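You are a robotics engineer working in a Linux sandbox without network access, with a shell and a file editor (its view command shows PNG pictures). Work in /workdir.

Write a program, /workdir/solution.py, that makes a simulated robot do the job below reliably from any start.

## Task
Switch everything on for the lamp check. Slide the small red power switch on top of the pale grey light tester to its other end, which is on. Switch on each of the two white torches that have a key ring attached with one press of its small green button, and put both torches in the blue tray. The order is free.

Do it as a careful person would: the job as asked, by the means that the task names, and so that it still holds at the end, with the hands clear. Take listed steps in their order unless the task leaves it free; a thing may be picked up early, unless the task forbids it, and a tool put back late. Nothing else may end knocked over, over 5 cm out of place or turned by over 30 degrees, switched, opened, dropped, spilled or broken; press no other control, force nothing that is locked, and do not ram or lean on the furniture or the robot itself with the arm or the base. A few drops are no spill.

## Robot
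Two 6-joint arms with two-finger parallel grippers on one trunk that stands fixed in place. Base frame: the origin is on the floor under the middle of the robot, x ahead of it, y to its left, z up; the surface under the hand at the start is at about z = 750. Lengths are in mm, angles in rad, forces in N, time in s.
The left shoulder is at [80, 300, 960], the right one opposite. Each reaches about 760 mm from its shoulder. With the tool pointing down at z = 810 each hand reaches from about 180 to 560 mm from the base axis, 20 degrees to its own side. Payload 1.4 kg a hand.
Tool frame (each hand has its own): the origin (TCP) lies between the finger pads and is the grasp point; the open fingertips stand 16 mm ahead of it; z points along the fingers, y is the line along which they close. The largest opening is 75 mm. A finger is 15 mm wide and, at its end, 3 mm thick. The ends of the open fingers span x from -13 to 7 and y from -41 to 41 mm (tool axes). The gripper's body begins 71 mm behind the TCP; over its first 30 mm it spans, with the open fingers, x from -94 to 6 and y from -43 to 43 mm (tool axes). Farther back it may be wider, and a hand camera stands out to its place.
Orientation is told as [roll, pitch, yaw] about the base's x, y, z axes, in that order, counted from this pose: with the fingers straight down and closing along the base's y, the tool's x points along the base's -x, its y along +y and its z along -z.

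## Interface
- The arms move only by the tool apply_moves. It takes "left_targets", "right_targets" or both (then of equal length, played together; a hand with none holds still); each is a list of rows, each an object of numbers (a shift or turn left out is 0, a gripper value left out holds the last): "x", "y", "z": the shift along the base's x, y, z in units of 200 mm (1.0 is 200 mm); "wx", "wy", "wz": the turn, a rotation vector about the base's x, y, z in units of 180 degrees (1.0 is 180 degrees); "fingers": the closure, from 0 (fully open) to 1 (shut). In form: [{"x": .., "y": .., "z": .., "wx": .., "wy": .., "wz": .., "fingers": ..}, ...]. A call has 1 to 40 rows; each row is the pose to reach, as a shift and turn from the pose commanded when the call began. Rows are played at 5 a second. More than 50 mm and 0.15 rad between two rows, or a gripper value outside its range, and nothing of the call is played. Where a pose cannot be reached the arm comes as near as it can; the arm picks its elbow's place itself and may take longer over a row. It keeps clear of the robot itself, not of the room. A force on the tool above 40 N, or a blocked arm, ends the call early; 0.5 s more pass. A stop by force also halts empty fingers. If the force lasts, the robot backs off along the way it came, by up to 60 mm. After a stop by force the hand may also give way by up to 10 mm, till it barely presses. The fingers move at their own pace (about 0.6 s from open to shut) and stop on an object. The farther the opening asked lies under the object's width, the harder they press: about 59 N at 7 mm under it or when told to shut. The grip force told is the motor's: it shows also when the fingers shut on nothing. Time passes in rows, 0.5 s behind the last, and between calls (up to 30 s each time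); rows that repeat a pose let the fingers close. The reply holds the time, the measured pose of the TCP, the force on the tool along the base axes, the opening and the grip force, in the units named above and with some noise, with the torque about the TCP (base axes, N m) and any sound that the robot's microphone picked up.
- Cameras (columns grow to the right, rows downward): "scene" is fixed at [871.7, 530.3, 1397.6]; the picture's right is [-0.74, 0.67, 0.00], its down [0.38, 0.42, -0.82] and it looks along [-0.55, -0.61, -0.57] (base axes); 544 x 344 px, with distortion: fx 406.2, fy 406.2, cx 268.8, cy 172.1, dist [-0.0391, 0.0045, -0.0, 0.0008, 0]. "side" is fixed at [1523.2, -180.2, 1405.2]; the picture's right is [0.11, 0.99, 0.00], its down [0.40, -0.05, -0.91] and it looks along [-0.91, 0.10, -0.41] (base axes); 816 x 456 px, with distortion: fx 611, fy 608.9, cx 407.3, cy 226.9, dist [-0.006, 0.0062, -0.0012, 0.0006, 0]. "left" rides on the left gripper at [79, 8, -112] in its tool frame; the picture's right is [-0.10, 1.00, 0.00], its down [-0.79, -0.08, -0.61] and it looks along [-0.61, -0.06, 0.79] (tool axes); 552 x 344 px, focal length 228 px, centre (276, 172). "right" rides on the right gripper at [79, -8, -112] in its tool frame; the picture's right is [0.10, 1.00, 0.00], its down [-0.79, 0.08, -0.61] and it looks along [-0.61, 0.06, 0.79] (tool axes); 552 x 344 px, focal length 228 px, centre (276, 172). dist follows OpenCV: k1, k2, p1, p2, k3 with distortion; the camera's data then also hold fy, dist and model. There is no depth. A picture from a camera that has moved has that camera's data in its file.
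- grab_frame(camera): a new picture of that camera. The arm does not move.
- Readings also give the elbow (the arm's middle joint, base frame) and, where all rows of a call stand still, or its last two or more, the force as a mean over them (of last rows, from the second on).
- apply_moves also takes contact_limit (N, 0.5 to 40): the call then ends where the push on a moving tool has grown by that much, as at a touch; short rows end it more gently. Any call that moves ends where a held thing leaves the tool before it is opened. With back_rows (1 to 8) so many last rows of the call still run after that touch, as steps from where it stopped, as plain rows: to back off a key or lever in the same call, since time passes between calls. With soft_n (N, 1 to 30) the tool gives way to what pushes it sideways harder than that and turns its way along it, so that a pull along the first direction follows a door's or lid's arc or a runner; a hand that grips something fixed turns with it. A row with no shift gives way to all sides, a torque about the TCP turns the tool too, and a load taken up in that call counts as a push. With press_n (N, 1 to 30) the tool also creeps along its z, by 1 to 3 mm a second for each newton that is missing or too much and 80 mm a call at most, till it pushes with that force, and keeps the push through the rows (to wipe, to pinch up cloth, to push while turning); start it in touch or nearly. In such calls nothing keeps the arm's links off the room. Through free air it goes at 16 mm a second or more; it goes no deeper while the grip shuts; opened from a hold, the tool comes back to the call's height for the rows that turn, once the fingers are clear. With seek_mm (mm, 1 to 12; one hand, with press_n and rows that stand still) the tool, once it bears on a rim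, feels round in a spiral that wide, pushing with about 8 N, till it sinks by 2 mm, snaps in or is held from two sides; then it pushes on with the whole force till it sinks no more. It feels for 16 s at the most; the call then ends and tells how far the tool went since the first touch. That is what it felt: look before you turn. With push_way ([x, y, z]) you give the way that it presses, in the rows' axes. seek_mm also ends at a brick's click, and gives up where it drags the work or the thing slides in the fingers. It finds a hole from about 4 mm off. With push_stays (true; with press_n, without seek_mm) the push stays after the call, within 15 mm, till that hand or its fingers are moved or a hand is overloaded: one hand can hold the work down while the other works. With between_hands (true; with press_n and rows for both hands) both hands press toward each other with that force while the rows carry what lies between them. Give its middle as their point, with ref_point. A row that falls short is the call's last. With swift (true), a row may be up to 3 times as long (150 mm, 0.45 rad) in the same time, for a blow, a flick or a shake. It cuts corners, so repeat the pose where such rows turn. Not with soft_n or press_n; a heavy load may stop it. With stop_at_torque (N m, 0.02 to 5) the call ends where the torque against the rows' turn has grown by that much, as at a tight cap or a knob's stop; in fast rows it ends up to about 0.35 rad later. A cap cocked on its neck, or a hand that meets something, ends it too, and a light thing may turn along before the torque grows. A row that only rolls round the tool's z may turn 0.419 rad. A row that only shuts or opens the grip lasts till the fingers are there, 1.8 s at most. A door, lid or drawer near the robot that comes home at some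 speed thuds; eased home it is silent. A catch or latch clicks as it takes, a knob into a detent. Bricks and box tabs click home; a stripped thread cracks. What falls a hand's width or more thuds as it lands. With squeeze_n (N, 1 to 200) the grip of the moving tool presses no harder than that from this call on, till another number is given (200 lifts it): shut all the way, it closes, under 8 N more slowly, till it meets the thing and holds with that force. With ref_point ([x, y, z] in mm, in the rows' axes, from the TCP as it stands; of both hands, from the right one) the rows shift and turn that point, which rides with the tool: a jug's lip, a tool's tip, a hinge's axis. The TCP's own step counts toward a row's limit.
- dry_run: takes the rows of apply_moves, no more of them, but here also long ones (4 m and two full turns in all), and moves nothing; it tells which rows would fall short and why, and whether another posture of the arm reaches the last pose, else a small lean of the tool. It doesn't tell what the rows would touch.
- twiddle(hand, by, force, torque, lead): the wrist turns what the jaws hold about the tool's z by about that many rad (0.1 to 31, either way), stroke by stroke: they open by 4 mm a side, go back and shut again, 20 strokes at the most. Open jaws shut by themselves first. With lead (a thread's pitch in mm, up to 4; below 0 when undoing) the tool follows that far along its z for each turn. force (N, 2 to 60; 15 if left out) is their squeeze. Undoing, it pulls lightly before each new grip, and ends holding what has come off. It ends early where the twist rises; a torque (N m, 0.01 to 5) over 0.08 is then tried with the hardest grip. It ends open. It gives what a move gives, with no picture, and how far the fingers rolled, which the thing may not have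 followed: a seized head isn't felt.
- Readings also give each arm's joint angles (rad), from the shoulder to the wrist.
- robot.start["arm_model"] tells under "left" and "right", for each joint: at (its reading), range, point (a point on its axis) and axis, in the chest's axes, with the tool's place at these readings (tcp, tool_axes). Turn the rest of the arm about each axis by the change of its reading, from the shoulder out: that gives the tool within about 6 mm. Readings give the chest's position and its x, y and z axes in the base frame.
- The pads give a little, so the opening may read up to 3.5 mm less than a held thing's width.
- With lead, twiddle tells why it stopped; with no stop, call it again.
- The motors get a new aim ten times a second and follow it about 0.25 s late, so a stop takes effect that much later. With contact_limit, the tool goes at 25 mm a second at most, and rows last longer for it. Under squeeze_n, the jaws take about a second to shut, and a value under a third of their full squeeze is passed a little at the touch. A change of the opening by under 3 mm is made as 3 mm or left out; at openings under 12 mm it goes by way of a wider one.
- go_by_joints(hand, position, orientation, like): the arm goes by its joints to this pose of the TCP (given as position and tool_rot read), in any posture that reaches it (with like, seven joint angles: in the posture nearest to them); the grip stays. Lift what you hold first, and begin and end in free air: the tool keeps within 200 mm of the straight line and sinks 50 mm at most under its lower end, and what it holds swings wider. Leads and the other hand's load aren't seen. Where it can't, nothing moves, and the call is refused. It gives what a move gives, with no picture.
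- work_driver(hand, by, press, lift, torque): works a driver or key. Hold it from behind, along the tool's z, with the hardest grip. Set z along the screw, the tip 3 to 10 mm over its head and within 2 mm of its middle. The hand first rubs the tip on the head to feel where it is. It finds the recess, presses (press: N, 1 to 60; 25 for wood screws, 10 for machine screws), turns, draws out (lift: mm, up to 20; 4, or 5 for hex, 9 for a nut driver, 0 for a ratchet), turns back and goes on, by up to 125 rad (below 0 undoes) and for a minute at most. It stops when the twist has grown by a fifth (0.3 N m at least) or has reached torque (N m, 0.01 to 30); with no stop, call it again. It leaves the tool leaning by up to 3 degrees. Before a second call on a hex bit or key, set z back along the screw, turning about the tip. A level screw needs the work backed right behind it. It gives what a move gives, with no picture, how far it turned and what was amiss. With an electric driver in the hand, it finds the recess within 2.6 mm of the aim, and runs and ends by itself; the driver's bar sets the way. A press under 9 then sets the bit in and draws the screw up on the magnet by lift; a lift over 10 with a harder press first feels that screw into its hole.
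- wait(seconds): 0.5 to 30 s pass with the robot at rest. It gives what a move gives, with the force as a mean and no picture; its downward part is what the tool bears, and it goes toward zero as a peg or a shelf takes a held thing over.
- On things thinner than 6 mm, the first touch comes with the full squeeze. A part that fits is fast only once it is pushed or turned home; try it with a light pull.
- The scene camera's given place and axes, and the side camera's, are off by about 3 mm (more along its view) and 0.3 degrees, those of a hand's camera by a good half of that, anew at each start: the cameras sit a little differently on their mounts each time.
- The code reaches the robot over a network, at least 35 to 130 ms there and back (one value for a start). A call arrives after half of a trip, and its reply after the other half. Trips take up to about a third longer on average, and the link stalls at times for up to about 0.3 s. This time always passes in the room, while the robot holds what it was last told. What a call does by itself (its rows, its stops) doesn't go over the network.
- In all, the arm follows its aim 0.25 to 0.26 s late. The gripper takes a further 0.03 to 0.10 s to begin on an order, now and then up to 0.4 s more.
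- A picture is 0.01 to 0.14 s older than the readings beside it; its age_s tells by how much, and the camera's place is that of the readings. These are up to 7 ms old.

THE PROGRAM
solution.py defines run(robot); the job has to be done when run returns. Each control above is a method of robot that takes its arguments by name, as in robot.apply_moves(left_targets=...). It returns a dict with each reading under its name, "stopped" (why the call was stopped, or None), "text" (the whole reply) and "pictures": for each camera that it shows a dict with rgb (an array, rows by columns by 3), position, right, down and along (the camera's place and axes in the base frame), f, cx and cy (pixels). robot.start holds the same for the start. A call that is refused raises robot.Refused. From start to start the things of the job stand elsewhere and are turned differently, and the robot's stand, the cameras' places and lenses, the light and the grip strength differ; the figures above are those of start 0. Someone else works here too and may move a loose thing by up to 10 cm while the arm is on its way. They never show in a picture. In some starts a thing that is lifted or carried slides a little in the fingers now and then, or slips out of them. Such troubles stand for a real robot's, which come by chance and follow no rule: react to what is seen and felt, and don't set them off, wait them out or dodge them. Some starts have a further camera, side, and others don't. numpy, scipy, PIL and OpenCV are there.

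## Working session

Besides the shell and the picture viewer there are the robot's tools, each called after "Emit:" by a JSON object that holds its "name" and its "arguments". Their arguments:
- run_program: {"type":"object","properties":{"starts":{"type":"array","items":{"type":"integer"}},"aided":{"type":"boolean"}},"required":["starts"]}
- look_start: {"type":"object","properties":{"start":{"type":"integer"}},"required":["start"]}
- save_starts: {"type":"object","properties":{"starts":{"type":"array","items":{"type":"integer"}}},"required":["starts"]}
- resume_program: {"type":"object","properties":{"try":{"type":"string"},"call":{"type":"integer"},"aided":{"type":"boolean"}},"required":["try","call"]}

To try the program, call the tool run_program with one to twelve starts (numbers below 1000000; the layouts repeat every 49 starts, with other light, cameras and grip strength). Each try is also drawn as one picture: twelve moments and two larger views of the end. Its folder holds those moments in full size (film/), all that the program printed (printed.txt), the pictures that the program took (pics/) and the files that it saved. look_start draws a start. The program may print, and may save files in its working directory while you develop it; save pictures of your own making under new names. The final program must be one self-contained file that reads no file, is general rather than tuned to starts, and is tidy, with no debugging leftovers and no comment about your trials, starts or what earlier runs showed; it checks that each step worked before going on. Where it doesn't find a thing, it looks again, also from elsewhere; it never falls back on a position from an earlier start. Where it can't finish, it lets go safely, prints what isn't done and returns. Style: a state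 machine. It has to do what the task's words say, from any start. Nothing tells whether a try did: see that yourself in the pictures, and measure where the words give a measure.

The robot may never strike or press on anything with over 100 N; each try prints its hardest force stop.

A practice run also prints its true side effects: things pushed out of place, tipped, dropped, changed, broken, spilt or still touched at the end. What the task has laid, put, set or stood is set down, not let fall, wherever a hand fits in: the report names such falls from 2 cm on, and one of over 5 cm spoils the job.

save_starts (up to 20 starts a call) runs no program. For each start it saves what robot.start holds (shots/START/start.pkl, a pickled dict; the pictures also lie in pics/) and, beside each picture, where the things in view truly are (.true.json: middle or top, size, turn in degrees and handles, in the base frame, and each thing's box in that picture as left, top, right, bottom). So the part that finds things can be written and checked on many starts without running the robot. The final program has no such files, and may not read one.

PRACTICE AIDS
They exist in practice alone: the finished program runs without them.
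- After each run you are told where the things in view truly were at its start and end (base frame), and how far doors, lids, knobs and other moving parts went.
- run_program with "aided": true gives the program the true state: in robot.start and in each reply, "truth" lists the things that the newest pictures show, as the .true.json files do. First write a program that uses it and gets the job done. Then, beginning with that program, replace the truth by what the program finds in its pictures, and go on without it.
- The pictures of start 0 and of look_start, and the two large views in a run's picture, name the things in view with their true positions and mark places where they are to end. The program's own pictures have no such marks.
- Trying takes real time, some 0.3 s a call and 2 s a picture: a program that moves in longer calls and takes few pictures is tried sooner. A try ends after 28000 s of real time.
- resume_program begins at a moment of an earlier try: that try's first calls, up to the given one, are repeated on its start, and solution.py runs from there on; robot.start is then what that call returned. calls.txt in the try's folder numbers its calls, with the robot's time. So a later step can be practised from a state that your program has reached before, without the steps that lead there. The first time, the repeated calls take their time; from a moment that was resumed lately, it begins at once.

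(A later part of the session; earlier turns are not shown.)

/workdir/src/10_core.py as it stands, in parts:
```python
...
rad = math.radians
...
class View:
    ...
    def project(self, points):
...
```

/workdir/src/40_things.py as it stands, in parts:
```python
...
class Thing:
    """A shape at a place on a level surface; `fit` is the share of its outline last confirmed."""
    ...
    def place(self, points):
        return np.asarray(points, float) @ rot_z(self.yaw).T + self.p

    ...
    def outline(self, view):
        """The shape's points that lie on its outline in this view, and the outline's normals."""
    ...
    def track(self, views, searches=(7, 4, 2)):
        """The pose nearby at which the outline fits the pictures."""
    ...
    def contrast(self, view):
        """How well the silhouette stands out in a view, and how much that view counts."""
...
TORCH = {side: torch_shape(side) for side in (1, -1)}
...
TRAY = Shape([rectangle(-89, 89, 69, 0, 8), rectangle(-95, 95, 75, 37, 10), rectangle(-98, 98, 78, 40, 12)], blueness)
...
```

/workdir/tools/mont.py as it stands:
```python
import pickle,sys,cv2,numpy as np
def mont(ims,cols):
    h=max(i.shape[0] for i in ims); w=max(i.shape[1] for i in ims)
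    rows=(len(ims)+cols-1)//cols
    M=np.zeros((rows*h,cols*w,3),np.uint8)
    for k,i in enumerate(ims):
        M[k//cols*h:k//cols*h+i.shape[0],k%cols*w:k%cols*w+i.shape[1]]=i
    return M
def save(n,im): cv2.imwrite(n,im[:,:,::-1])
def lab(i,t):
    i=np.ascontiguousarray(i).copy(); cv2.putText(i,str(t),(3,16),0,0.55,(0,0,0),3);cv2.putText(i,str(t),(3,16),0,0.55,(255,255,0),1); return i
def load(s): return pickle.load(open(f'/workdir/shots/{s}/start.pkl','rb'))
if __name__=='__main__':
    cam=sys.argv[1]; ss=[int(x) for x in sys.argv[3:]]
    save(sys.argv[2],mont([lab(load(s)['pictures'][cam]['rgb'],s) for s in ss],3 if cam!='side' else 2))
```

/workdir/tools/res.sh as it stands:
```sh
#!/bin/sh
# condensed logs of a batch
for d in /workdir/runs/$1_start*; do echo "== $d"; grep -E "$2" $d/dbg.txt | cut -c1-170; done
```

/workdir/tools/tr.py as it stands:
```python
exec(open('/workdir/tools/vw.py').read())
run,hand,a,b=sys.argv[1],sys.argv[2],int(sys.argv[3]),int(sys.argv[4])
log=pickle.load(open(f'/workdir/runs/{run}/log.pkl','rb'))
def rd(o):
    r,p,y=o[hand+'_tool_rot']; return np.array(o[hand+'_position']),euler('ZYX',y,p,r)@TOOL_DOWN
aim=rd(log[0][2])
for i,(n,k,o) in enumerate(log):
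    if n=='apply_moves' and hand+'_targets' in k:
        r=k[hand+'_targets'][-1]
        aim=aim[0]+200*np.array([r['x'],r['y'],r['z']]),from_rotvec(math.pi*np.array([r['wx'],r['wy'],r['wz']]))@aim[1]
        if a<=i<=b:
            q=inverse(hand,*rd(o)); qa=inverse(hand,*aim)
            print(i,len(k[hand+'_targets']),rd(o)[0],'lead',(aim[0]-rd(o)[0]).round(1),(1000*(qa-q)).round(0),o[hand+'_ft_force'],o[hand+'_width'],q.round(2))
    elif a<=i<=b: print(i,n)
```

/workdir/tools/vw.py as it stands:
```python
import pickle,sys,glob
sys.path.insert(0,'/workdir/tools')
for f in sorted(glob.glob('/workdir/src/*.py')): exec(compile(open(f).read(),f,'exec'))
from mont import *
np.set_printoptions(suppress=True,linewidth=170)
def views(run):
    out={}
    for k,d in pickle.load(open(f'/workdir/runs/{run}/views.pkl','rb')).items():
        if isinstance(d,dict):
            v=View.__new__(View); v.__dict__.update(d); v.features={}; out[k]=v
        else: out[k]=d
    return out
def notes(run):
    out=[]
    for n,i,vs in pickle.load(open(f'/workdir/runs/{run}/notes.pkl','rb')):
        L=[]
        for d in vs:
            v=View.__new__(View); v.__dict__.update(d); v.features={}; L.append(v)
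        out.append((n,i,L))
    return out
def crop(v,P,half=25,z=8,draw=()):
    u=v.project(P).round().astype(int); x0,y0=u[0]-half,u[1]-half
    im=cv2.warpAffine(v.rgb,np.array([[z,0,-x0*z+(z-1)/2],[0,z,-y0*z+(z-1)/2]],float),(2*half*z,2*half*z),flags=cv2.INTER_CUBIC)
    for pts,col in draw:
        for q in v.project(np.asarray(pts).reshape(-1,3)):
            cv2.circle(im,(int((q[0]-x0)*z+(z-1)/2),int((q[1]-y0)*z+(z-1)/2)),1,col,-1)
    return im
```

Emit:
{"name": "run_program", "arguments": {"starts": [1,3,4,11,14,17,21,27]}}

```text
start 1: the program ran to its end; ended at 286 s after 186 calls; force stops 0; side effects: none; picture: runs/017_start1/film.png
truly, at the start (base frame, mm): tester power slider middle [497.0, 271.0, 817.0], slid to 0.0 (shut 0.0, open 10.0); torch middle [374.0, 215.0, 762.0], turned 58.0 degrees; blue parts tray middle [361.0, -96.0, 770.0], turned -120.0 degrees; torch middle [508.0, -9.0, 762.0], turned 126.0 degrees; light tester middle [440.0, 300.0, 781.0], turned -90.0 degrees; mating upper half middle [620.0, 188.0, 757.0], turned 41.0 degrees; index card middle [560.0, -520.0, 751.0], turned 90.0 degrees; lower shell middle [635.0, 149.0, 757.0], turned 71.0 degrees; hair tie middle [717.0, -312.0, 811.0], turned 90.0 degrees; press ram middle [640.0, 520.0, 910.0], slid to -0.0 (shut 0.0, open 52.0); tuck box lid middle [720.0, -320.0, 804.0], turned to -0.0 degrees (shut 0.0, open 150.0); tuck box middle [717.0, -320.0, 777.0], turned 90.0 degrees; light module middle [634.0, 89.0, 757.0], turned -131.0 degrees; microfibre cloth middle [348.0, -613.0, 753.0], its own corners [[456.0, -715.0, 753.0], [451.0, -511.0, 753.0], [245.0, -515.0, 753.0], [250.0, -719.0, 754.0]], 100% lying open; press lever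 middle [589.0, 562.0, 1002.0], turned to -0.0 degrees (shut 0.0, open 100.0); mating upper half middle [680.0, 143.0, 757.0], turned -166.0 degrees
truly, at the end (base frame, mm): tester power slider middle [507.0, 271.0, 817.0], slid to 10.0 (shut 0.0, open 10.0); torch middle [330.0, -80.0, 766.0], turned -120.0 degrees; blue parts tray middle [361.0, -96.0, 770.0], turned -120.0 degrees; torch middle [392.0, -117.0, 766.0], turned -121.0 degrees; light tester middle [440.0, 300.0, 781.0], turned -90.0 degrees; mating upper half middle [620.0, 188.0, 757.0], turned 41.0 degrees; index card middle [560.0, -520.0, 751.0], turned 90.0 degrees; lower shell middle [635.0, 149.0, 757.0], turned 71.0 degrees; hair tie middle [717.0, -312.0, 811.0], turned 90.0 degrees; press ram middle [640.0, 520.0, 910.0], slid to -0.0 (shut 0.0, open 52.0); tuck box lid middle [720.0, -320.0, 804.0], turned to -0.0 degrees (shut 0.0, open 150.0); tuck box middle [717.0, -320.0, 777.0], turned 90.0 degrees; light module middle [634.0, 89.0, 757.0], turned -131.0 degrees; press lever middle [589.0, 562.0, 1002.0], turned to -0.0 degrees (shut 0.0, open 100.0); mating upper half middle [680.0, 143.0, 757.0], turned -166.0 degrees; mating upper half middle [699.0, 185.0, 755.0], turned 161.0 degrees
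truly, parts that move: tester power slider slides from 0 (shut) to 10 (open) mm: 0 at the start, 0 to 10 on the way, 10 at the end; press ram slides from 0 (shut) to 52 (open) mm: -0 at the start, -0 to -0 on the way, -0 at the end; tuck box lid turns from 0 (shut) to 150 (open) degrees: -0 at the start, -0 to -0 on the way, -0 at the end; press lever turns from 0 (shut) to 100 (open) degrees: -0 at the start, -0 to -0 on the way, -0 at the end; screwdriver direction slider slides from 0 (shut) to 7 (open) mm: 0 at the start, 0 to 0 on the way, 0 at the end; torch button slides from 0 (shut) to 1 (open) mm: -0 at the start, -0 to -0 on the way, -0 at the end
Done.

start 3: the program ran to its end; ended at 479 s after 288 calls; force stops 0; side effects: none; picture: runs/017_start3/film.png
truly, at the start (base frame, mm): tester power slider middle [547.0, 271.0, 817.0], slid to 0.0 (shut 0.0, open 10.0); torch middle [465.0, 28.0, 762.0], turned -134.0 degrees; blue parts tray middle [498.0, -249.0, 770.0], turned 102.0 degrees; torch middle [588.0, 14.0, 762.0], turned -130.0 degrees; light tester middle [490.0, 300.0, 781.0], turned -90.0 degrees; mating upper half middle [670.0, 188.0, 757.0], turned 41.0 degrees; index card middle [610.0, -520.0, 751.0], turned 90.0 degrees; microfibre cloth middle [398.0, -613.0, 753.0], its own corners [[506.0, -715.0, 753.0], [501.0, -511.0, 753.0], [295.0, -515.0, 753.0], [300.0, -719.0, 754.0]], 100% lying open; lower shell middle [685.0, 149.0, 757.0], turned 71.0 degrees; press ram middle [690.0, 520.0, 910.0], slid to -0.0 (shut 0.0, open 52.0); press lever middle [639.0, 562.0, 1002.0], turned to -0.0 degrees (shut 0.0, open 100.0); light module middle [684.0, 89.0, 757.0], turned -131.0 degrees; tuck box lid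 middle [770.0, -320.0, 804.0], turned to -0.0 degrees (shut 0.0, open 150.0); tuck box middle [767.0, -320.0, 777.0], turned 90.0 degrees; mating upper half middle [730.0, 143.0, 757.0], turned -166.0 degrees; mating upper half middle [749.0, 185.0, 755.0], turned 161.0 degrees
truly, at the end (base frame, mm): tester power slider middle [557.0, 271.0, 817.0], slid to 10.0 (shut 0.0, open 10.0); torch middle [465.0, -254.0, 766.0], turned -169.0 degrees; blue parts tray middle [498.0, -249.0, 770.0], turned 102.0 degrees; torch middle [521.0, -220.0, 766.0], turned 161.0 degrees; light tester middle [490.0, 300.0, 781.0], turned -90.0 degrees; mating upper half middle [670.0, 188.0, 757.0], turned 41.0 degrees; index card middle [610.0, -520.0, 751.0], turned 90.0 degrees; microfibre cloth middle [398.0, -613.0, 753.0], its own corners [[506.0, -715.0, 753.0], [501.0, -511.0, 753.0], [295.0, -515.0, 753.0], [300.0, -719.0, 754.0]], 100% lying open; lower shell middle [685.0, 149.0, 757.0], turned 71.0 degrees; press ram middle [690.0, 520.0, 910.0], slid to -0.0 (shut 0.0, open 52.0); press lever middle [639.0, 562.0, 1002.0], turned to -0.0 degrees (shut 0.0, open 100.0); light module middle [684.0, 89.0, 757.0], turned -131.0 degrees; tuck box lid middle [770.0, -320.0, 804.0], turned to -0.0 degrees (shut 0.0, open 150.0); tuck box middle [767.0, -320.0, 777.0], turned 90.0 degrees; mating upper half middle [730.0, 143.0, 757.0], turned -166.0 degrees; mating upper half middle [749.0, 185.0, 755.0], turned 161.0 degrees
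truly, parts that move: tester power slider slides from 0 (shut) to 10 (open) mm: 0 at the start, 0 to 10 on the way, 10 at the end; press ram slides from 0 (shut) to 52 (open) mm: -0 at the start, -0 to -0 on the way, -0 at the end; press lever turns from 0 (shut) to 100 (open) degrees: -0 at the start, -0 to -0 on the way, -0 at the end; tuck box lid turns from 0 (shut) to 150 (open) degrees: -0 at the start, -0 to -0 on the way, -0 at the end; screwdriver direction slider slides from 0 (shut) to 7 (open) mm: 0 at the start, 0 to 0 on the way, 0 at the end; torch button slides from 0 (shut) to 1 (open) mm: -0 at the start, -0 to 0.7 on the way, -0 at the end
Trouble: the tray is not where it was
Trouble: the tray is not where it was
Done.

start 4: the program ran to its end; ended at 327 s after 222 calls; force stops 0; side effects: none; picture: runs/017_start4/film.png
truly, at the start (base frame, mm): tester power slider middle [497.0, 221.0, 817.0], slid to 0.0 (shut 0.0, open 10.0); torch middle [412.0, 174.0, 762.0], turned -19.0 degrees; blue parts tray middle [329.0, -147.0, 770.0], turned 106.0 degrees; torch button middle [549.0, 84.0, 764.0], slid to -0.0 (shut 0.0, open 1.0); torch middle [540.0, 93.0, 762.0], turned 13.0 degrees; light tester middle [440.0, 250.0, 781.0], turned -90.0 degrees; press ram middle [640.0, 470.0, 910.0], slid to -0.0 (shut 0.0, open 52.0); mating upper half middle [620.0, 138.0, 757.0], turned 41.0 degrees; hair tie middle [717.0, -362.0, 811.0], turned 90.0 degrees; lower shell middle [635.0, 99.0, 757.0], turned 71.0 degrees; index card middle [560.0, -570.0, 751.0], turned 90.0 degrees; tuck box lid middle [720.0, -370.0, 804.0], turned to -0.0 degrees (shut 0.0, open 150.0); tuck box middle [717.0, -370.0, 777.0], turned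 90.0 degrees; mating upper half middle [699.0, 135.0, 755.0], turned 161.0 degrees; mating upper half middle [680.0, 93.0, 757.0], turned -166.0 degrees; light module middle [634.0, 39.0, 757.0], turned -131.0 degrees
truly, at the end (base frame, mm): tester power slider middle [507.0, 221.0, 817.0], slid to 9.6 (shut 0.0, open 10.0); torch middle [294.0, -158.0, 766.0], turned -104.0 degrees; blue parts tray middle [329.0, -147.0, 770.0], turned 105.0 degrees; torch middle [358.0, -138.0, 766.0], turned -73.0 degrees; light tester middle [440.0, 250.0, 781.0], turned -90.0 degrees; press ram middle [640.0, 470.0, 910.0], slid to -0.0 (shut 0.0, open 52.0); mating upper half middle [620.0, 138.0, 757.0], turned 41.0 degrees; hair tie middle [717.0, -362.0, 811.0], turned 90.0 degrees; lower shell middle [635.0, 99.0, 757.0], turned 71.0 degrees; index card middle [560.0, -570.0, 751.0], turned 90.0 degrees; tuck box lid middle [720.0, -370.0, 804.0], turned to -0.0 degrees (shut 0.0, open 150.0); tuck box middle [717.0, -370.0, 777.0], turned 90.0 degrees; mating upper half middle [699.0, 135.0, 755.0], turned 161.0 degrees; mating upper half middle [680.0, 93.0, 757.0], turned -166.0 degrees; light module middle [634.0, 39.0, 757.0], turned -131.0 degrees; microfibre cloth middle [348.0, -663.0, 753.0], its own corners [[456.0, -765.0, 753.0], [451.0, -561.0, 753.0], [245.0, -565.0, 753.0], [250.0, -769.0, 754.0]], 100% lying open
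truly, parts that move: tester power slider slides from 0 (shut) to 10 (open) mm: 0 at the start, 0 to 10 on the way, 9.6 at the end; torch button slides from 0 (shut) to 1 (open) mm: -0 at the start, -0 to 0.8 on the way, -0 at the end; press ram slides from 0 (shut) to 52 (open) mm: -0 at the start, -0 to -0 on the way, -0 at the end; tuck box lid turns from 0 (shut) to 150 (open) degrees: -0 at the start, -0 to -0 on the way, -0 at the end
Done.

start 11: the program ran to its end; ended at 423 s after 257 calls; force stops 0; side effects: none; picture: runs/017_start11/film.png
truly, at the start (base frame, mm): tester power slider middle [597.0, 171.0, 817.0], slid to 0.0 (shut 0.0, open 10.0); torch middle [529.0, 45.0, 762.0], turned -134.0 degrees; blue parts tray middle [479.0, -300.0, 770.0], turned 118.0 degrees; torch middle [627.0, 108.0, 762.0], turned -1.0 degrees; light tester middle [540.0, 200.0, 781.0], turned -90.0 degrees; press lever middle [689.0, 462.0, 1002.0], turned to -0.0 degrees (shut 0.0, open 100.0); press ram middle [740.0, 420.0, 910.0], slid to -0.0 (shut 0.0, open 52.0); screw jar middle [610.0, 610.0, 780.0], turned 90.0 degrees; steel parts dish middle [450.0, 670.0, 767.0], turned 90.0 degrees; mating upper half middle [720.0, 88.0, 757.0], turned 41.0 degrees; torch middle [690.0, 570.0, 762.0], turned 159.0 degrees; light module middle [731.0, -70.0, 755.0], turned -96.0 degrees; index card middle [660.0, -620.0, 751.0], turned 90.0 degrees; microfibre cloth middle [448.0, -713.0, 753.0], its own corners [[556.0, -815.0, 753.0], [551.0, -611.0, 753.0], [345.0, -615.0, 753.0], [350.0, -819.0, 754.0]], 100% lying open; hair tie middle [817.0, -412.0, 811.0], turned 90.0 degrees; light module middle [770.0, -109.0, 755.0], turned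 -80.0 degrees
truly, at the end (base frame, mm): tester power slider middle [607.0, 171.0, 817.0], slid to 10.0 (shut 0.0, open 10.0); torch middle [450.0, -318.0, 767.0], turned 133.0 degrees; blue parts tray middle [479.0, -300.0, 770.0], turned 118.0 degrees; torch middle [510.0, -283.0, 767.0], turned 28.0 degrees; light tester middle [540.0, 200.0, 781.0], turned -90.0 degrees; press lever middle [689.0, 462.0, 1002.0], turned to -0.0 degrees (shut 0.0, open 100.0); press ram middle [740.0, 420.0, 910.0], slid to -0.0 (shut 0.0, open 52.0); steel parts dish middle [450.0, 670.0, 767.0], turned 90.0 degrees; mating upper half middle [720.0, 88.0, 757.0], turned 41.0 degrees; torch middle [690.0, 570.0, 762.0], turned 159.0 degrees; light module middle [731.0, -70.0, 755.0], turned -96.0 degrees; index card middle [660.0, -620.0, 751.0], turned 90.0 degrees; hair tie middle [817.0, -412.0, 811.0], turned 90.0 degrees; microfibre cloth middle [448.0, -713.0, 753.0], its own corners [[556.0, -815.0, 753.0], [551.0, -611.0, 753.0], [345.0, -615.0, 753.0], [350.0, -819.0, 754.0]], 100% lying open; light module middle [770.0, -109.0, 755.0], turned -80.0 degrees; lower shell middle [735.0, 49.0, 757.0], turned 71.0 degrees
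truly, parts that move: tester power slider slides from 0 (shut) to 10 (open) mm: 0 at the start, 0 to 10 on the way, 10 at the end; press lever turns from 0 (shut) to 100 (open) degrees: -0 at the start, -0 to -0 on the way, -0 at the end; press ram slides from 0 (shut) to 52 (open) mm: -0 at the start, -0 to -0 on the way, -0 at the end; tuck box lid turns from 0 (shut) to 150 (open) degrees: -0 at the start, -0 to -0 on the way, -0 at the end; torch button slides from 0 (shut) to 1 (open) mm: -0 at the start, -0 to 0.8 on the way, -0 at the end
Trouble: the tray is not where it was
Done.

start 14: the program ran to its end; ended at 409 s after 259 calls; force stops 0; side effects: none; picture: runs/017_start14/film.png
truly, at the start (base frame, mm): tester power slider middle [597.0, 221.0, 817.0], slid to 0.0 (shut 0.0, open 10.0); torch middle [520.0, -125.0, 762.0], turned -143.0 degrees; blue parts tray middle [544.0, -307.0, 770.0], turned 135.0 degrees; torch middle [604.0, -21.0, 762.0], turned 134.0 degrees; light tester middle [540.0, 250.0, 781.0], turned -90.0 degrees; press lever middle [689.0, 512.0, 1002.0], turned to -0.0 degrees (shut 0.0, open 100.0); mating upper half middle [720.0, 138.0, 757.0], turned 41.0 degrees; press ram middle [740.0, 470.0, 910.0], slid to -0.0 (shut 0.0, open 52.0); microfibre cloth middle [448.0, -663.0, 753.0], its own corners [[556.0, -765.0, 753.0], [551.0, -561.0, 753.0], [345.0, -565.0, 753.0], [350.0, -769.0, 754.0]], 100% lying open; index card middle [660.0, -570.0, 751.0], turned 90.0 degrees; lower shell middle [735.0, 99.0, 757.0], turned 71.0 degrees; hair tie middle [817.0, -362.0, 811.0], turned 90.0 degrees; screw jar middle [610.0, 660.0, 780.0], turned 90.0 degrees; tuck box lid middle [820.0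, -370.0, 804.0], turned to -0.0 degrees (shut 0.0, open 150.0); tuck box middle [817.0, -370.0, 777.0], turned 90.0 degrees; light module middle [734.0, 39.0, 757.0], turned -131.0 degrees
truly, at the end (base frame, mm): tester power slider middle [607.0, 221.0, 817.0], slid to 9.8 (shut 0.0, open 10.0); torch middle [521.0, -330.0, 766.0], turned 138.0 degrees; blue parts tray middle [544.0, -307.0, 770.0], turned 135.0 degrees; torch middle [568.0, -283.0, 766.0], turned -41.0 degrees; light tester middle [540.0, 250.0, 781.0], turned -90.0 degrees; press lever middle [689.0, 512.0, 1002.0], turned to -0.0 degrees (shut 0.0, open 100.0); mating upper half middle [720.0, 138.0, 757.0], turned 41.0 degrees; press ram middle [740.0, 470.0, 910.0], slid to -0.0 (shut 0.0, open 52.0); microfibre cloth middle [448.0, -663.0, 753.0], its own corners [[556.0, -765.0, 753.0], [551.0, -561.0, 753.0], [345.0, -565.0, 753.0], [350.0, -769.0, 754.0]], 100% lying open; index card middle [660.0, -570.0, 751.0], turned 90.0 degrees; lower shell middle [735.0, 99.0, 757.0], turned 71.0 degrees; hair tie middle [817.0, -362.0, 811.0], turned 90.0 degrees; tuck box lid middle [820.0, -370.0, 804.0], turned to -0.0 degrees (shut 0.0, open 150.0); tuck box middle [817.0, -370.0, 777.0], turned 90.0 degrees; light module middle [734.0, 39.0, 757.0], turned -131.0 degrees
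truly, parts that move: tester power slider slides from 0 (shut) to 10 (open) mm: 0 at the start, 0 to 9.9 on the way, 9.8 at the end; press lever turns from 0 (shut) to 100 (open) degrees: -0 at the start, -0 to -0 on the way, -0 at the end; press ram slides from 0 (shut) to 52 (open) mm: -0 at the start, -0 to -0 on the way, -0 at the end; tuck box lid turns from 0 (shut) to 150 (open) degrees: -0 at the start, -0 to -0 on the way, -0 at the end; torch button slides from 0 (shut) to 1 (open) mm: -0 at the start, -0 to 0.8 on the way, -0 at the end
Trouble: the tray is not where it was
Done.

start 17: the program ran to its end; ended at 660 s after 403 calls; force stops 0; side effects: none; picture: runs/017_start17/film.png
truly, at the start (base frame, mm): tester power slider middle [547.0, 221.0, 817.0], slid to 0.0 (shut 0.0, open 10.0); torch middle [459.0, 50.0, 762.0], turned -165.0 degrees; blue parts tray middle [427.0, -326.0, 770.0], turned -142.0 degrees; torch middle [599.0, 150.0, 762.0], turned -66.0 degrees; light tester middle [490.0, 250.0, 781.0], turned -90.0 degrees; press ram middle [690.0, 470.0, 910.0], slid to -0.0 (shut 0.0, open 52.0); press lever middle [639.0, 512.0, 1002.0], turned to -0.0 degrees (shut 0.0, open 100.0); mating upper half middle [670.0, 138.0, 757.0], turned 41.0 degrees; index card middle [610.0, -570.0, 751.0], turned 90.0 degrees; lower shell middle [685.0, 99.0, 757.0], turned 71.0 degrees; hair tie middle [767.0, -362.0, 811.0], turned 90.0 degrees; microfibre cloth middle [398.0, -663.0, 753.0], its own corners [[506.0, -765.0, 753.0], [501.0, -561.0, 753.0], [295.0, -565.0, 753.0], [300.0, -769.0, 754.0]], 100% lying open; tuck box lid middle [770.0, -370.0, 804.0], turned to -0.0 degrees (shut 0.0, open 150.0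); tuck box middle [767.0, -370.0, 777.0], turned 90.0 degrees; light module middle [684.0, 39.0, 757.0], turned -131.0 degrees; screw jar middle [560.0, 660.0, 780.0], turned 90.0 degrees
truly, at the end (base frame, mm): tester power slider middle [557.0, 221.0, 817.0], slid to 10.0 (shut 0.0, open 10.0); torch middle [446.0, -354.0, 767.0], turned -128.0 degrees; blue parts tray middle [427.0, -326.0, 770.0], turned -142.0 degrees; torch middle [599.0, 150.0, 762.0], turned -66.0 degrees; light tester middle [490.0, 250.0, 781.0], turned -90.0 degrees; press ram middle [690.0, 470.0, 910.0], slid to -0.0 (shut 0.0, open 52.0); mating upper half middle [670.0, 138.0, 757.0], turned 41.0 degrees; press lever middle [639.0, 512.0, 1002.0], turned to -0.0 degrees (shut 0.0, open 100.0); index card middle [610.0, -570.0, 751.0], turned 90.0 degrees; lower shell middle [685.0, 99.0, 757.0], turned 71.0 degrees; hair tie middle [767.0, -362.0, 811.0], turned 90.0 degrees; microfibre cloth middle [398.0, -663.0, 753.0], its own corners [[506.0, -765.0, 753.0], [501.0, -561.0, 753.0], [295.0, -565.0, 753.0], [300.0, -769.0, 754.0]], 100% lying open; tuck box lid middle [770.0, -370.0, 804.0], turned to -0.0 degrees (shut 0.0, open 150.0); tuck box middle [767.0, -370.0, 777.0], turned 90.0 degrees; light module middle [684.0, 39.0, 757.0], turned -131.0 degrees; screw jar middle [560.0, 660.0, 780.0], turned 90.0 degrees
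truly, parts that move: tester power slider slides from 0 (shut) to 10 (open) mm: 0 at the start, 0 to 10 on the way, 10 at the end; press ram slides from 0 (shut) to 52 (open) mm: -0 at the start, -0 to -0 on the way, -0 at the end; press lever turns from 0 (shut) to 100 (open) degrees: -0 at the start, -0 to -0 on the way, -0 at the end; tuck box lid turns from 0 (shut) to 150 (open) degrees: -0 at the start, -0 to -0 on the way, -0 at the end; torch button slides from 0 (shut) to 1 (open) mm: -0 at the start, -0 to -0 on the way, -0 at the end
Trouble: the torch is not where it was
Trouble: the torch is not where it was
Trouble: the torch is not where it was
Trouble: the torch is not where it was
Trouble: the torch is not where it was
Trouble: the torch is not where it was
Trouble: the torch is not where it was
Trouble: the torch is not where it was
Trouble: the torch is not where it was
Trouble: the torch is not where it was
Not done: 1 of the torches not switched on; 1 of the torches not in the tray

start 21: the program ran to its end; ended at 267 s after 169 calls; force stops 0; side effects: none; picture: runs/017_start21/film.png
truly, at the start (base frame, mm): tester power slider middle [597.0, 271.0, 817.0], slid to 0.0 (shut 0.0, open 10.0); torch middle [508.0, 104.0, 762.0], turned -79.0 degrees; blue parts tray middle [418.0, -97.0, 770.0], turned 170.0 degrees; torch middle [649.0, 215.0, 762.0], turned 64.0 degrees; light tester middle [540.0, 300.0, 781.0], turned -90.0 degrees; microfibre cloth middle [448.0, -613.0, 753.0], its own corners [[556.0, -715.0, 753.0], [551.0, -511.0, 753.0], [345.0, -515.0, 753.0], [350.0, -719.0, 754.0]], 100% lying open; mating upper half middle [720.0, 188.0, 757.0], turned 41.0 degrees; index card middle [660.0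, -520.0, 751.0], turned 90.0 degrees; lower shell middle [735.0, 149.0, 757.0], turned 71.0 degrees; press ram middle [740.0, 520.0, 910.0], slid to -0.0 (shut 0.0, open 52.0); press lever middle [689.0, 562.0, 1002.0], turned to -0.0 degrees (shut 0.0, open 100.0); light module middle [734.0, 89.0, 757.0], turned -131.0 degrees; hair tie middle [817.0, -312.0, 811.0], turned 90.0 degrees; tuck box lid middle [820.0, -320.0, 804.0], turned to -0.0 degrees (shut 0.0, open 150.0); mating upper half middle [780.0, 143.0, 757.0], turned -166.0 degrees; tuck box middle [817.0, -320.0, 777.0], turned 90.0 degrees
truly, at the end (base frame, mm): tester power slider middle [607.0, 271.0, 817.0], slid to 10.0 (shut 0.0, open 10.0); torch middle [413.0, -130.0, 766.0], turned -56.0 degrees; blue parts tray middle [421.0, -96.0, 770.0], turned 170.0 degrees; torch middle [446.0, -64.0, 767.0], turned 36.0 degrees; light tester middle [540.0, 300.0, 781.0], turned -90.0 degrees; microfibre cloth middle [448.0, -613.0, 753.0], its own corners [[556.0, -715.0, 753.0], [551.0, -511.0, 753.0], [345.0, -515.0, 753.0], [350.0, -719.0, 754.0]], 100% lying open; mating upper half middle [720.0, 188.0, 757.0], turned 41.0 degrees; index card middle [660.0, -520.0, 751.0], turned 90.0 degrees; lower shell middle [735.0, 149.0, 757.0], turned 71.0 degrees; press ram middle [740.0, 520.0, 910.0], slid to -0.0 (shut 0.0, open 52.0); press lever middle [689.0, 562.0, 1002.0], turned to -0.0 degrees (shut 0.0, open 100.0); light module middle [734.0, 89.0, 757.0], turned -131.0 degrees; hair tie middle [817.0, -312.0, 811.0], turned 90.0 degrees; tuck box lid middle [820.0, -320.0, 804.0], turned to -0.0 degrees (shut 0.0, open 150.0); mating upper half middle [780.0, 143.0, 757.0], turned -166.0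 degrees; tuck box middle [817.0, -320.0, 777.0], turned 90.0 degrees
truly, parts that move: tester power slider slides from 0 (shut) to 10 (open) mm: 0 at the start, 0 to 10 on the way, 10 at the end; press ram slides from 0 (shut) to 52 (open) mm: -0 at the start, -0 to -0 on the way, -0 at the end; press lever turns from 0 (shut) to 100 (open) degrees: -0 at the start, -0 to -0 on the way, -0 at the end; tuck box lid turns from 0 (shut) to 150 (open) degrees: -0 at the start, -0 to -0 on the way, -0 at the end; torch button slides from 0 (shut) to 1 (open) mm: -0 at the start, -0 to -0 on the way, -0 at the end
Done.

start 27: the program ran to its end; ended at 312 s after 189 calls; force stops 0; side effects: none; picture: runs/017_start27/film.png
truly, at the start (base frame, mm): tester power slider middle [372.0, 260.0, 817.0], slid to 0.0 (shut 0.0, open 10.0); torch middle [337.0, 80.0, 762.0], turned -146.0 degrees; blue parts tray middle [588.0, -218.0, 770.0], turned -68.0 degrees; torch middle [433.0, 201.0, 762.0], turned 59.0 degrees; light tester middle [311.0, 240.0, 781.0], turned -45.0 degrees; mating upper half middle [518.0, 288.0, 757.0], turned 86.0 degrees; lower shell middle [556.0, 271.0, 757.0], turned 116.0 degrees; mating upper half middle [576.0, 342.0, 755.0], turned -154.0 degrees; mating upper half middle [592.0, 299.0, 757.0], turned -121.0 degrees; mating upper half middle [606.0, 363.0, 775.0], turned 164.0 degrees; light module middle [598.0, 228.0, 757.0], turned -86.0 degrees; screwdriver direction slider middle [529.0, 485.0, 787.0], slid to 0.0 (shut 0.0, open 7.0); cordless screwdriver middle [539.0, 478.0, 770.0], turned -102.0 degrees; mating upper half middle [621.0, 286.0, 759.0], turned 157.0 degrees; press ram middle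 [297.0, 537.0, 910.0], slid to -0.0 (shut 0.0, open 52.0); screwdriver run key middle [555.0, 479.0, 787.0], slid to -0.0 (shut 0.0, open 2.0)
truly, at the end (base frame, mm): tester power slider middle [379.0, 267.0, 817.0], slid to 10.0 (shut 0.0, open 10.0); torch middle [547.0, -233.0, 766.0], turned -144.0 degrees; blue parts tray middle [587.0, -219.0, 770.0], turned -69.0 degrees; torch middle [632.0, -222.0, 767.0], turned -9.0 degrees; light tester middle [311.0, 241.0, 781.0], turned -45.0 degrees; mating upper half middle [518.0, 288.0, 757.0], turned 86.0 degrees; lower shell middle [556.0, 271.0, 757.0], turned 116.0 degrees; mating upper half middle [576.0, 342.0, 755.0], turned -154.0 degrees; mating upper half middle [592.0, 299.0, 757.0], turned -121.0 degrees; mating upper half middle [606.0, 363.0, 775.0], turned 164.0 degrees; light module middle [598.0, 228.0, 757.0], turned -86.0 degrees; cordless screwdriver middle [539.0, 478.0, 770.0], turned -102.0 degrees; mating upper half middle [621.0, 286.0, 759.0], turned 157.0 degrees; screwdriver run key middle [555.0, 479.0, 787.0], slid to -0.0 (shut 0.0, open 2.0); press ram middle [297.0, 537.0, 910.0], slid to -0.0 (shut 0.0, open 52.0); screw basket middle [538.0, 478.0, 770.0], turned 135.0 degrees
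truly, parts that move: tester power slider slides from 0 (shut) to 10 (open) mm: 0 at the start, 0 to 10 on the way, 10 at the end; screwdriver direction slider slides from 0 (shut) to 7 (open) mm: 0 at the start, 0 to 0 on the way, 0 at the end; press ram slides from 0 (shut) to 52 (open) mm: -0 at the start, -0 to -0 on the way, -0 at the end; screwdriver run key slides from 0 (shut) to 2 (open) mm: -0 at the start, -0 to -0 on the way, -0 at the end; torch button slides from 0 (shut) to 1 (open) mm: -0 at the start, -0 to -0 on the way, -0 at the end
Done.
```

```bash
cd /workdir; tools/res.sh 017 'tray|Trouble|lowered|pressed|slipped' | head -110; grep -B6 -m2 Trouble runs/017_start17/dbg.txt | cut -c1-150
```

```text
== /workdir/runs/017_start1
   pressed 29.4 5.4
   tray (array([359.5, -97.7, 750. ]), -30.0, 0.83, (0.85494375, 0.6925286673376505))
   lowered [ 1.6 -1.9  0.6] 31.0
   lowered [ 2.5 -0.9  0.2] 31.4
   pressed 28.8 8.6
   tray (array([361.9, -94.4, 750. ]), -30.2, 0.65, (0.82056457, 0.5242673780236929))
   lowered [-0.1 -0.9 -0.1] 31.0
== /workdir/runs/017_start11
   lowered [ 0.1  0.8 -0.2] 31.0
   pressed 29.0 6.2
   tray (array([ 478.3, -299.1,  750. ]), 28.5, 0.95, (0.8889827, 0.6260282653465377))
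   lowered [1.2 2.6 3.3] 30.9
   lowered [-1.6  0.   0.8] 28.6
   pressed 29.0 6.2
   tray None
Trouble: the tray is not where it was
   lowered [-0.3  1.2  3.2] 30.9
   tray (array([ 479.5, -299.1,  750. ]), 28.8, 0.69, (0.78939635, 0.31819215866988126))
   lowered [-0.7 -0.  -0.2] 31.0
== /workdir/runs/017_start14
   lowered [ 0.2 -2.6 -0.2] 31.0
   pressed 28.7 6.4
   tray (array([ 543.2, -306. ,  750. ]), 45.1, 0.97, (0.8812833, 0.7286315580531321))
   lowered [4.3 0.8 2.8] 31.1
   lowered [-4.2  1.5 -0.2] 30.9
   pressed 28.8 8.3
   tray None
Trouble: the tray is not where it was
   lowered [3.5 1.  3.8] 31.0
   tray (array([ 543.6, -306.2,  750. ]), -135.1, 0.85, (0.79074264, 0.6043040679122488))
   lowered [3.7 0.5 2.8] 30.5
== /workdir/runs/017_start17
   lowered [1.9 0.1 0.3] 31.0
   pressed 29.0 9.2
   tray (array([ 426.4, -326.2,  750. ]), 127.6, 1.0, (0.8925247, 0.6286420869422901))
   lowered [-0.9  0.4  1.7] 31.0
Trouble: the torch is not where it was
Trouble: the torch is not where it was
Trouble: the torch is not where it was
Trouble: the torch is not where it was
Trouble: the torch is not where it was
Trouble: the torch is not where it was
Trouble: the torch is not where it was
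Trouble: the torch is not where it was
Trouble: the torch is not where it was
Trouble: the torch is not where it was
Not done: 1 of the torches not switched on; 1 of the torches not in the tray
== /workdir/runs/017_start21
   pressed 29.6 5.3
   tray (array([417.8, -95.8, 750. ]), 80.4, 0.79, (0.72333163, 0.3798267260948777))
   lowered [-0.6  2.6  1.4] 30.8
   lowered [-1.3 -0.3 -0.1] 29.2
   pressed 29.2 6.4
   tray (array([420.7, -95. , 750. ]), 80.1, 0.81, (0.7978568, 0.5359356856404608))
   lowered [-0.7  0.6  0.5] 31.2
== /workdir/runs/017_start27
   pressed 29.5 3.6
   tray (array([ 586. , -217.4,  750. ]), 21.5, 0.85, (0.84554434, 0.42810504945362277))
   lowered [-6.9 -0.8  0.3] 30.9
   pressed 29.1 9.0
   lowered [ 2.6 -2.2  0.7] 30.9
   tray (array([ 585.1, -217.7,  750. ]), 21.0, 0.75, (0.78489727, 0.47813722810321024))
   lowered [2.7 2.  1.3] 31.1
== /workdir/runs/017_start3
   pressed 29.1 6.4
   tray (array([ 498.3, -247.7,  750. ]), -168.1, 0.82, (0.85004526, 0.5181043865958044))
   lowered [1.6 1.1 1.6] 31.0
   lowered [-2.7  1.7 -0.1] 31.4
   pressed 29.1 6.7
   tray None
Trouble: the tray is not where it was
   lowered [-0.1 -1.9  1.9] 31.0
   tray None
Trouble: the tray is not where it was
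   lowered [-1.4 -1.2  0.3] 31.0
   tray (array([ 497.5, -247.6,  750. ]), 11.9, 0.67, (0.8059646, 0.3718612486876489))
   lowered [-2.4 -0.4  1.4] 31.0
== /workdir/runs/017_start4
   lowered [-1.2 -2.7  1. ] 28.3
   pressed 28.8 9.0
   tray (array([ 329. , -146.3,  750. ]), 15.7, 0.82, (0.8863756, 0.5154230480600355))
   lowered [ 1.2 -0.7 -0. ] 30.8
   lowered [ 3.1 -2.7  0. ] 31.1
   pressed 29.0 6.3
   tray (array([ 329.3, -147.3,  750. ]), 15.6, 0.54, (0.71508276, 0.7192538230383897))
   lowered [-1.5 -0.3  1.7] 31.1
   sight [ 446.9 -353.6  754. ] -128.1 fit 0.92 contrast 0.79 ring 0.08 slot 0.35 glow 1.18 True 117
[189] choose
   plan pick left [-0. 10. 20.] ease 0.3
   sight [598.9 149.  750. ] -66.3 fit 0.89 contrast 0.67 ring 0.47 slot 0.36 glow 1.02 True 121
[198] pick
   sight [599. 149. 750.] -66.6 fit 0.63 contrast 0.35 ring 0.01 slot 0.36 glow 1.16 True 126
Trouble: the torch is not where it was
--
    [(array([490.3, 250.3, 750. ]), -1.1), (array([ 426.5, -325.9,  750. ]), 127.5), (array([599.1, 149.3, 750. ]), -66.3), (array([ 450.1, -354.3,  7
[237] choose
   plan pick left [-0. 10. 20.] ease 0.3
   sight [598.8 149.2 750. ] -66.3 fit 0.86 contrast 0.69 ring 0.55 slot 0.34 glow 1.01 True 150
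[248] pick
   sight [598.9 149.1 750. ] -66.5 fit 0.63 contrast 0.36 ring -0.0 slot 0.36 glow 1.16 True 154
Trouble: the torch is not where it was
```

```bash
cd /workdir; grep -B3 'tray None' runs/017_start{3,11,14}/dbg.txt | grep gauge; cat > /tmp/t4.py <<'E'
exec(open('/workdir/tools/vw.py').read())
import re
ims=[]
N=notes('017_start17')
for n,i,L in N:
    if 120<i<135 and n!='survey':
        t=Thing(TORCH[1],[599,149.3,750],rad(-66.3)); v=L[0]; im=v.rgb.copy()
        for u in v.project(t.place(t.outline(v)[0]))[::4]: cv2.circle(im,(int(u[0]),int(u[1])),0,(255,0,0),-1)
        ims.append(lab(im,f'17 {i} {t.contrast(v)[0]:.2f} {t.track([v]).fit:.2f}'))
for s,T in((3,(498,-249,12)),(11,(479,-300,28)),(14,(544,-307,45))):
    txt=open(f'/workdir/runs/017_start{s}/dbg.txt').read()
    ids=[int(x) for x in re.findall(r'(\d+)\n   tray None',txt)]
    for n,i,L in notes(f'017_start{s}'):
        if i in ids[:1] and n!='survey':
            t=Thing(TRAY,[*T[:2],750],rad(T[2])); v=L[0]; im=v.rgb.copy()
            for u in v.project(t.place(TRAY.rings[2])): cv2.circle(im,(int(u[0]),int(u[1])),1,(255,0,0),-1)
            ims.append(lab(im,f'{s} {i} {v.located} {t.contrast(v)[0]:.2f} {t.track([v]).fit:.2f}'))
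save('/workdir/v/a.png',mont(ims,3))
E
python /tmp/t4.py
```

```text
runs/017_start3/dbg.txt-   gauge [0.1 0.  0. ] -0.3 0.96 True 163
runs/017_start3/dbg.txt-   gauge [-0. -0.  0.] -0.1 0.69 True 217
runs/017_start11/dbg.txt-   gauge [ 0.1 -0.6  0. ] 0.2 0.92 True 190
runs/017_start14/dbg.txt-   gauge [-0.3 -0.5  0. ] 0.2 0.99 True 184
```

View /workdir/v/a.png

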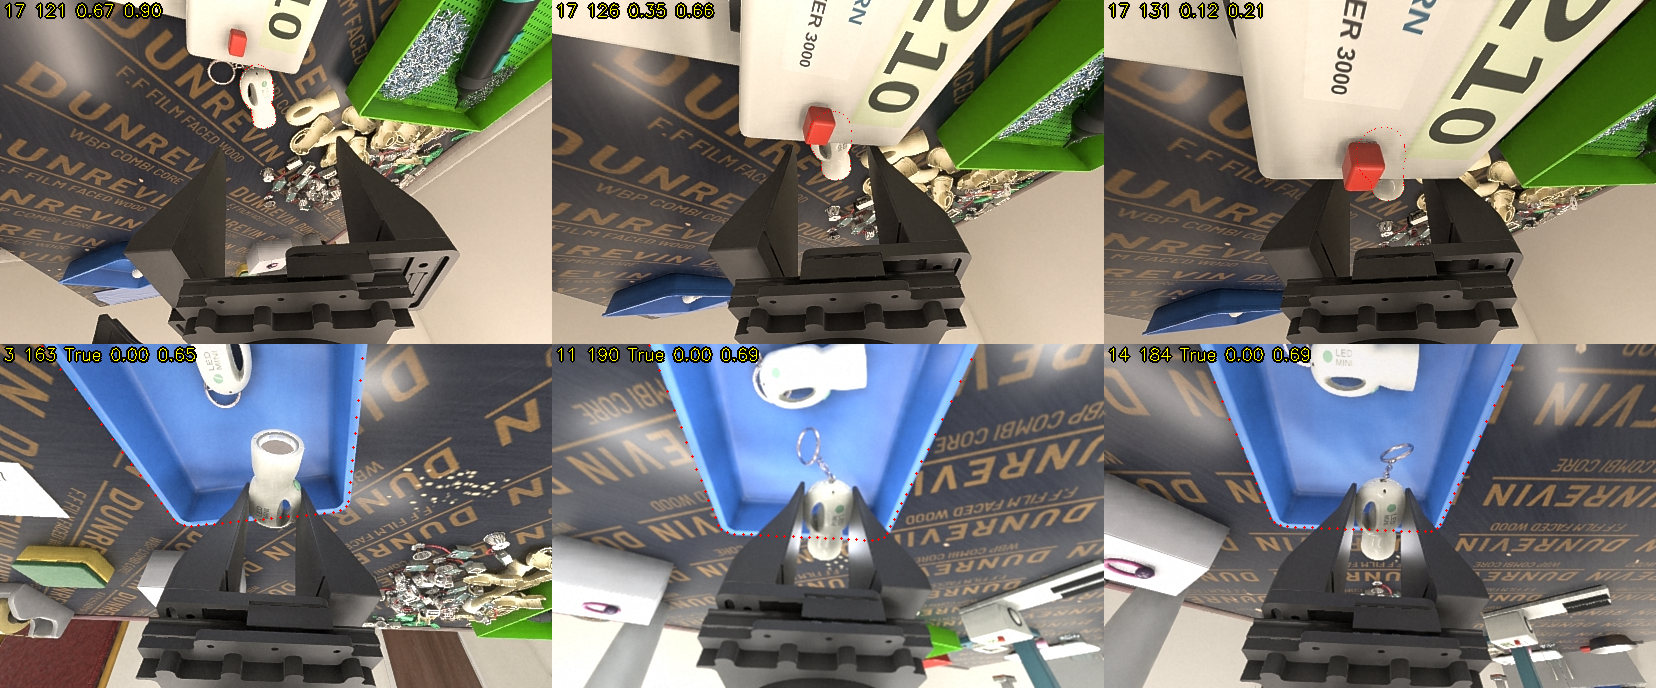

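```bash
cd /workdir; tools/res.sh 017 'gone|tester' | awk '/^==/{printf "\n%s: ",$2} /gone/{printf "%s ",$3} /tester/{match($0,/\), [-0-9.]+,/); printf "T%s ",substr($0,RSTART+3,RLENGTH-4)}'; echo; python tools/tr.py 017_start4 left 28 48
```

```text
/workdir/runs/017_start1: T0.7 T1.0 T0.7 1.8 6.1 10.1 10.0 9.9 10.6 T10.9 
/workdir/runs/017_start11: T1.3 T1.6 T1.8 3.1 3.8 6.6 7.4 9.2 10.0 11.0 T11.3 
/workdir/runs/017_start14: T0.8 T1.2 T2.1 1.7 5.1 8.6 11.1 T10.9 
/workdir/runs/017_start17: T1.0 T1.3 T1.9 1.2 3.5 6.1 9.4 10.4 10.7 T11.3 
/workdir/runs/017_start21: T1.5 T2.1 T1.7 3.6 9.8 10.8 T11.7 
/workdir/runs/017_start27: T0.5 T1.0 T-0.6 -0.1 1.6 1.7 2.4 3.3 4.9 5.2 8.3 9.1 10.7 T10.7 
/workdir/runs/017_start3: T0.2 T1.3 T1.5 0.8 0.9 1.3 3.6 4.7 6.2 6.4 8.9 11.2 T11.0 
/workdir/runs/017_start4: T0.4 T0.8 T1.3 5.9 10.1 10.1 10.3 10.5 T10.4 
28 6 [494.  221.  830.8] lead [-0.4 -0.4 -0.9] [-0. -0.  5. -4. -2. -0.] [0.3, -0.2, 0.3] 11.0 [-0.17  0.75  1.37  0.83  0.02 -0.18]
29 11 [493.3 222.1 828.1] lead [-30.1   5.5 -44.8] [-2. 85. 49.  4.  8.  1.] [-0.8, -0.4, 16.5] 11.0 [-0.17  0.76  1.38  0.83  0.02 -0.18]
30 8 [500.3 222.2 828.4] lead [  0.9   3.5 -39.5] [  2.  74.  34. -94.  15.   4.] [-3.1, -0.8, 14.9] 10.8 [-0.17  0.76  1.37  0.81  0.03 -0.18]
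31 3 [504.5 222.1 828.3] lead [  3.3   3.6 -40.8] [  3.  82.  24. -94.  15.   5.] [-8.4, 0.7, 14.1] 10.8 [-0.17  0.78  1.33  0.83  0.02 -0.18]
32 2 [504.8 222.2 828.2] lead [  7.    3.5 -41.6] [   5.   82.   25. -111.   14.    6.] [-9.0, -0.4, 15.8] 10.8 [-0.17  0.8   1.3   0.86  0.03 -0.18]
33 3 [505.4 222.4 828.3] lead [ 18.    2.9 -39. ] [   6.   74.   31. -157.   18.    5.] [-9.5, 0.8, 16.1] 10.8 [-0.16  0.8   1.29  0.87  0.03 -0.18]
34 4 [505.9 222.5 828.5] lead [ 29.3   2.4 -36.1] [   7.   74.   21. -191.   20.    7.] [-4.8, -0.7, 17.1] 10.8 [-0.16  0.8   1.29  0.87  0.03 -0.18]
35 12 [503.7 221.9 828. ] lead [-29.2   5.6 -46.9] [-0. 88. 47.  1.  4.  4.] [2.2, -1.4, 16.7] 10.8 [-0.17  0.8   1.3   0.87  0.02 -0.17]
36 11 [504.4 221.2 830.5] lead [ 1.2 -0.2  0.3] [ 1. -1.  1. -5. -4.  4.] [-4.2, 0.6, 0.6] 10.8 [-0.17  0.8   1.29  0.88  0.02 -0.18]
37 3 [504.5 220.9 830.6] lead [1.1 0.1 0.2] [ 1.  1. -2. -2. -3.  4.] [-0.5, 0.2, -0.3] 33.8 [-0.17  0.8   1.29  0.87  0.02 -0.18]
38 6 [498.2 221.4 851.7] lead [ 1.  -0.6  8.4] [ -1. -20.   1.   3.  -1.  -2.] [-1.2, 0.3, -1.1] 33.8 [-0.17  0.76  1.26  0.95  0.02 -0.18]
39 6 [491.9 222.3 881.6] lead [-1.3 -1.4  3.7] [ -3. -14.   9.  -2.  -3.   2.] [4.5, -0.7, -0.1] 33.8 [-0.17  0.7   1.25  1.02  0.02 -0.18]
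40 3 [491.9 222.4 881.3] lead [-1.3 -1.5  4. ] [ -2. -15.   9.  -2.  -5.   3.] [0.1, 0.9, 0.1] 75.0 [-0.17  0.7   1.25  1.02  0.02 -0.18]
41 grab_frame
42 10 [388.5 171.  844.8] lead [0.5 0.1 2.3] [-2. -9.  4. -3.  5.  3.] [3.7, -1.5, 0.1] 75.0 [-0.51  0.47  1.81  0.74  0.32 -0.15]
43 grab_frame
44 6 [390.6 168.6 805.9] lead [-3.5  1.6 -5.1] [ -0.   3.  19. -17.  -3.   5.] [0.3, 0.5, 1.4] 46.0 [-0.51  0.54  1.87  0.59  0.32 -0.15]
45 3 [386.2 171.1 798.6] lead [-3.3  1.1 -4.4] [ -1.   4.  15. -13.  -5.   8.] [0.7, -0.7, 1.8] 46.0 [-0.51  0.55  1.89  0.57  0.32 -0.15]
46 4 [387.  170.8 801. ] lead [ 1.6 -2.1  2.9] [ -2. -12.   3.  -8.  -5.   8.] [-0.4, 1.0, -1.4] 46.0 [-0.51  0.55  1.88  0.59  0.32 -0.14]
47 2 [386.7 171.2 801.4] lead [ 0.3 -0.4 -0.4] [-1. -0.  2. -5.  0.  0.] [-0.5, 0.8, 0.7] 46.0 [-0.51  0.55  1.88  0.59  0.32 -0.14]
48 grab_frame
```

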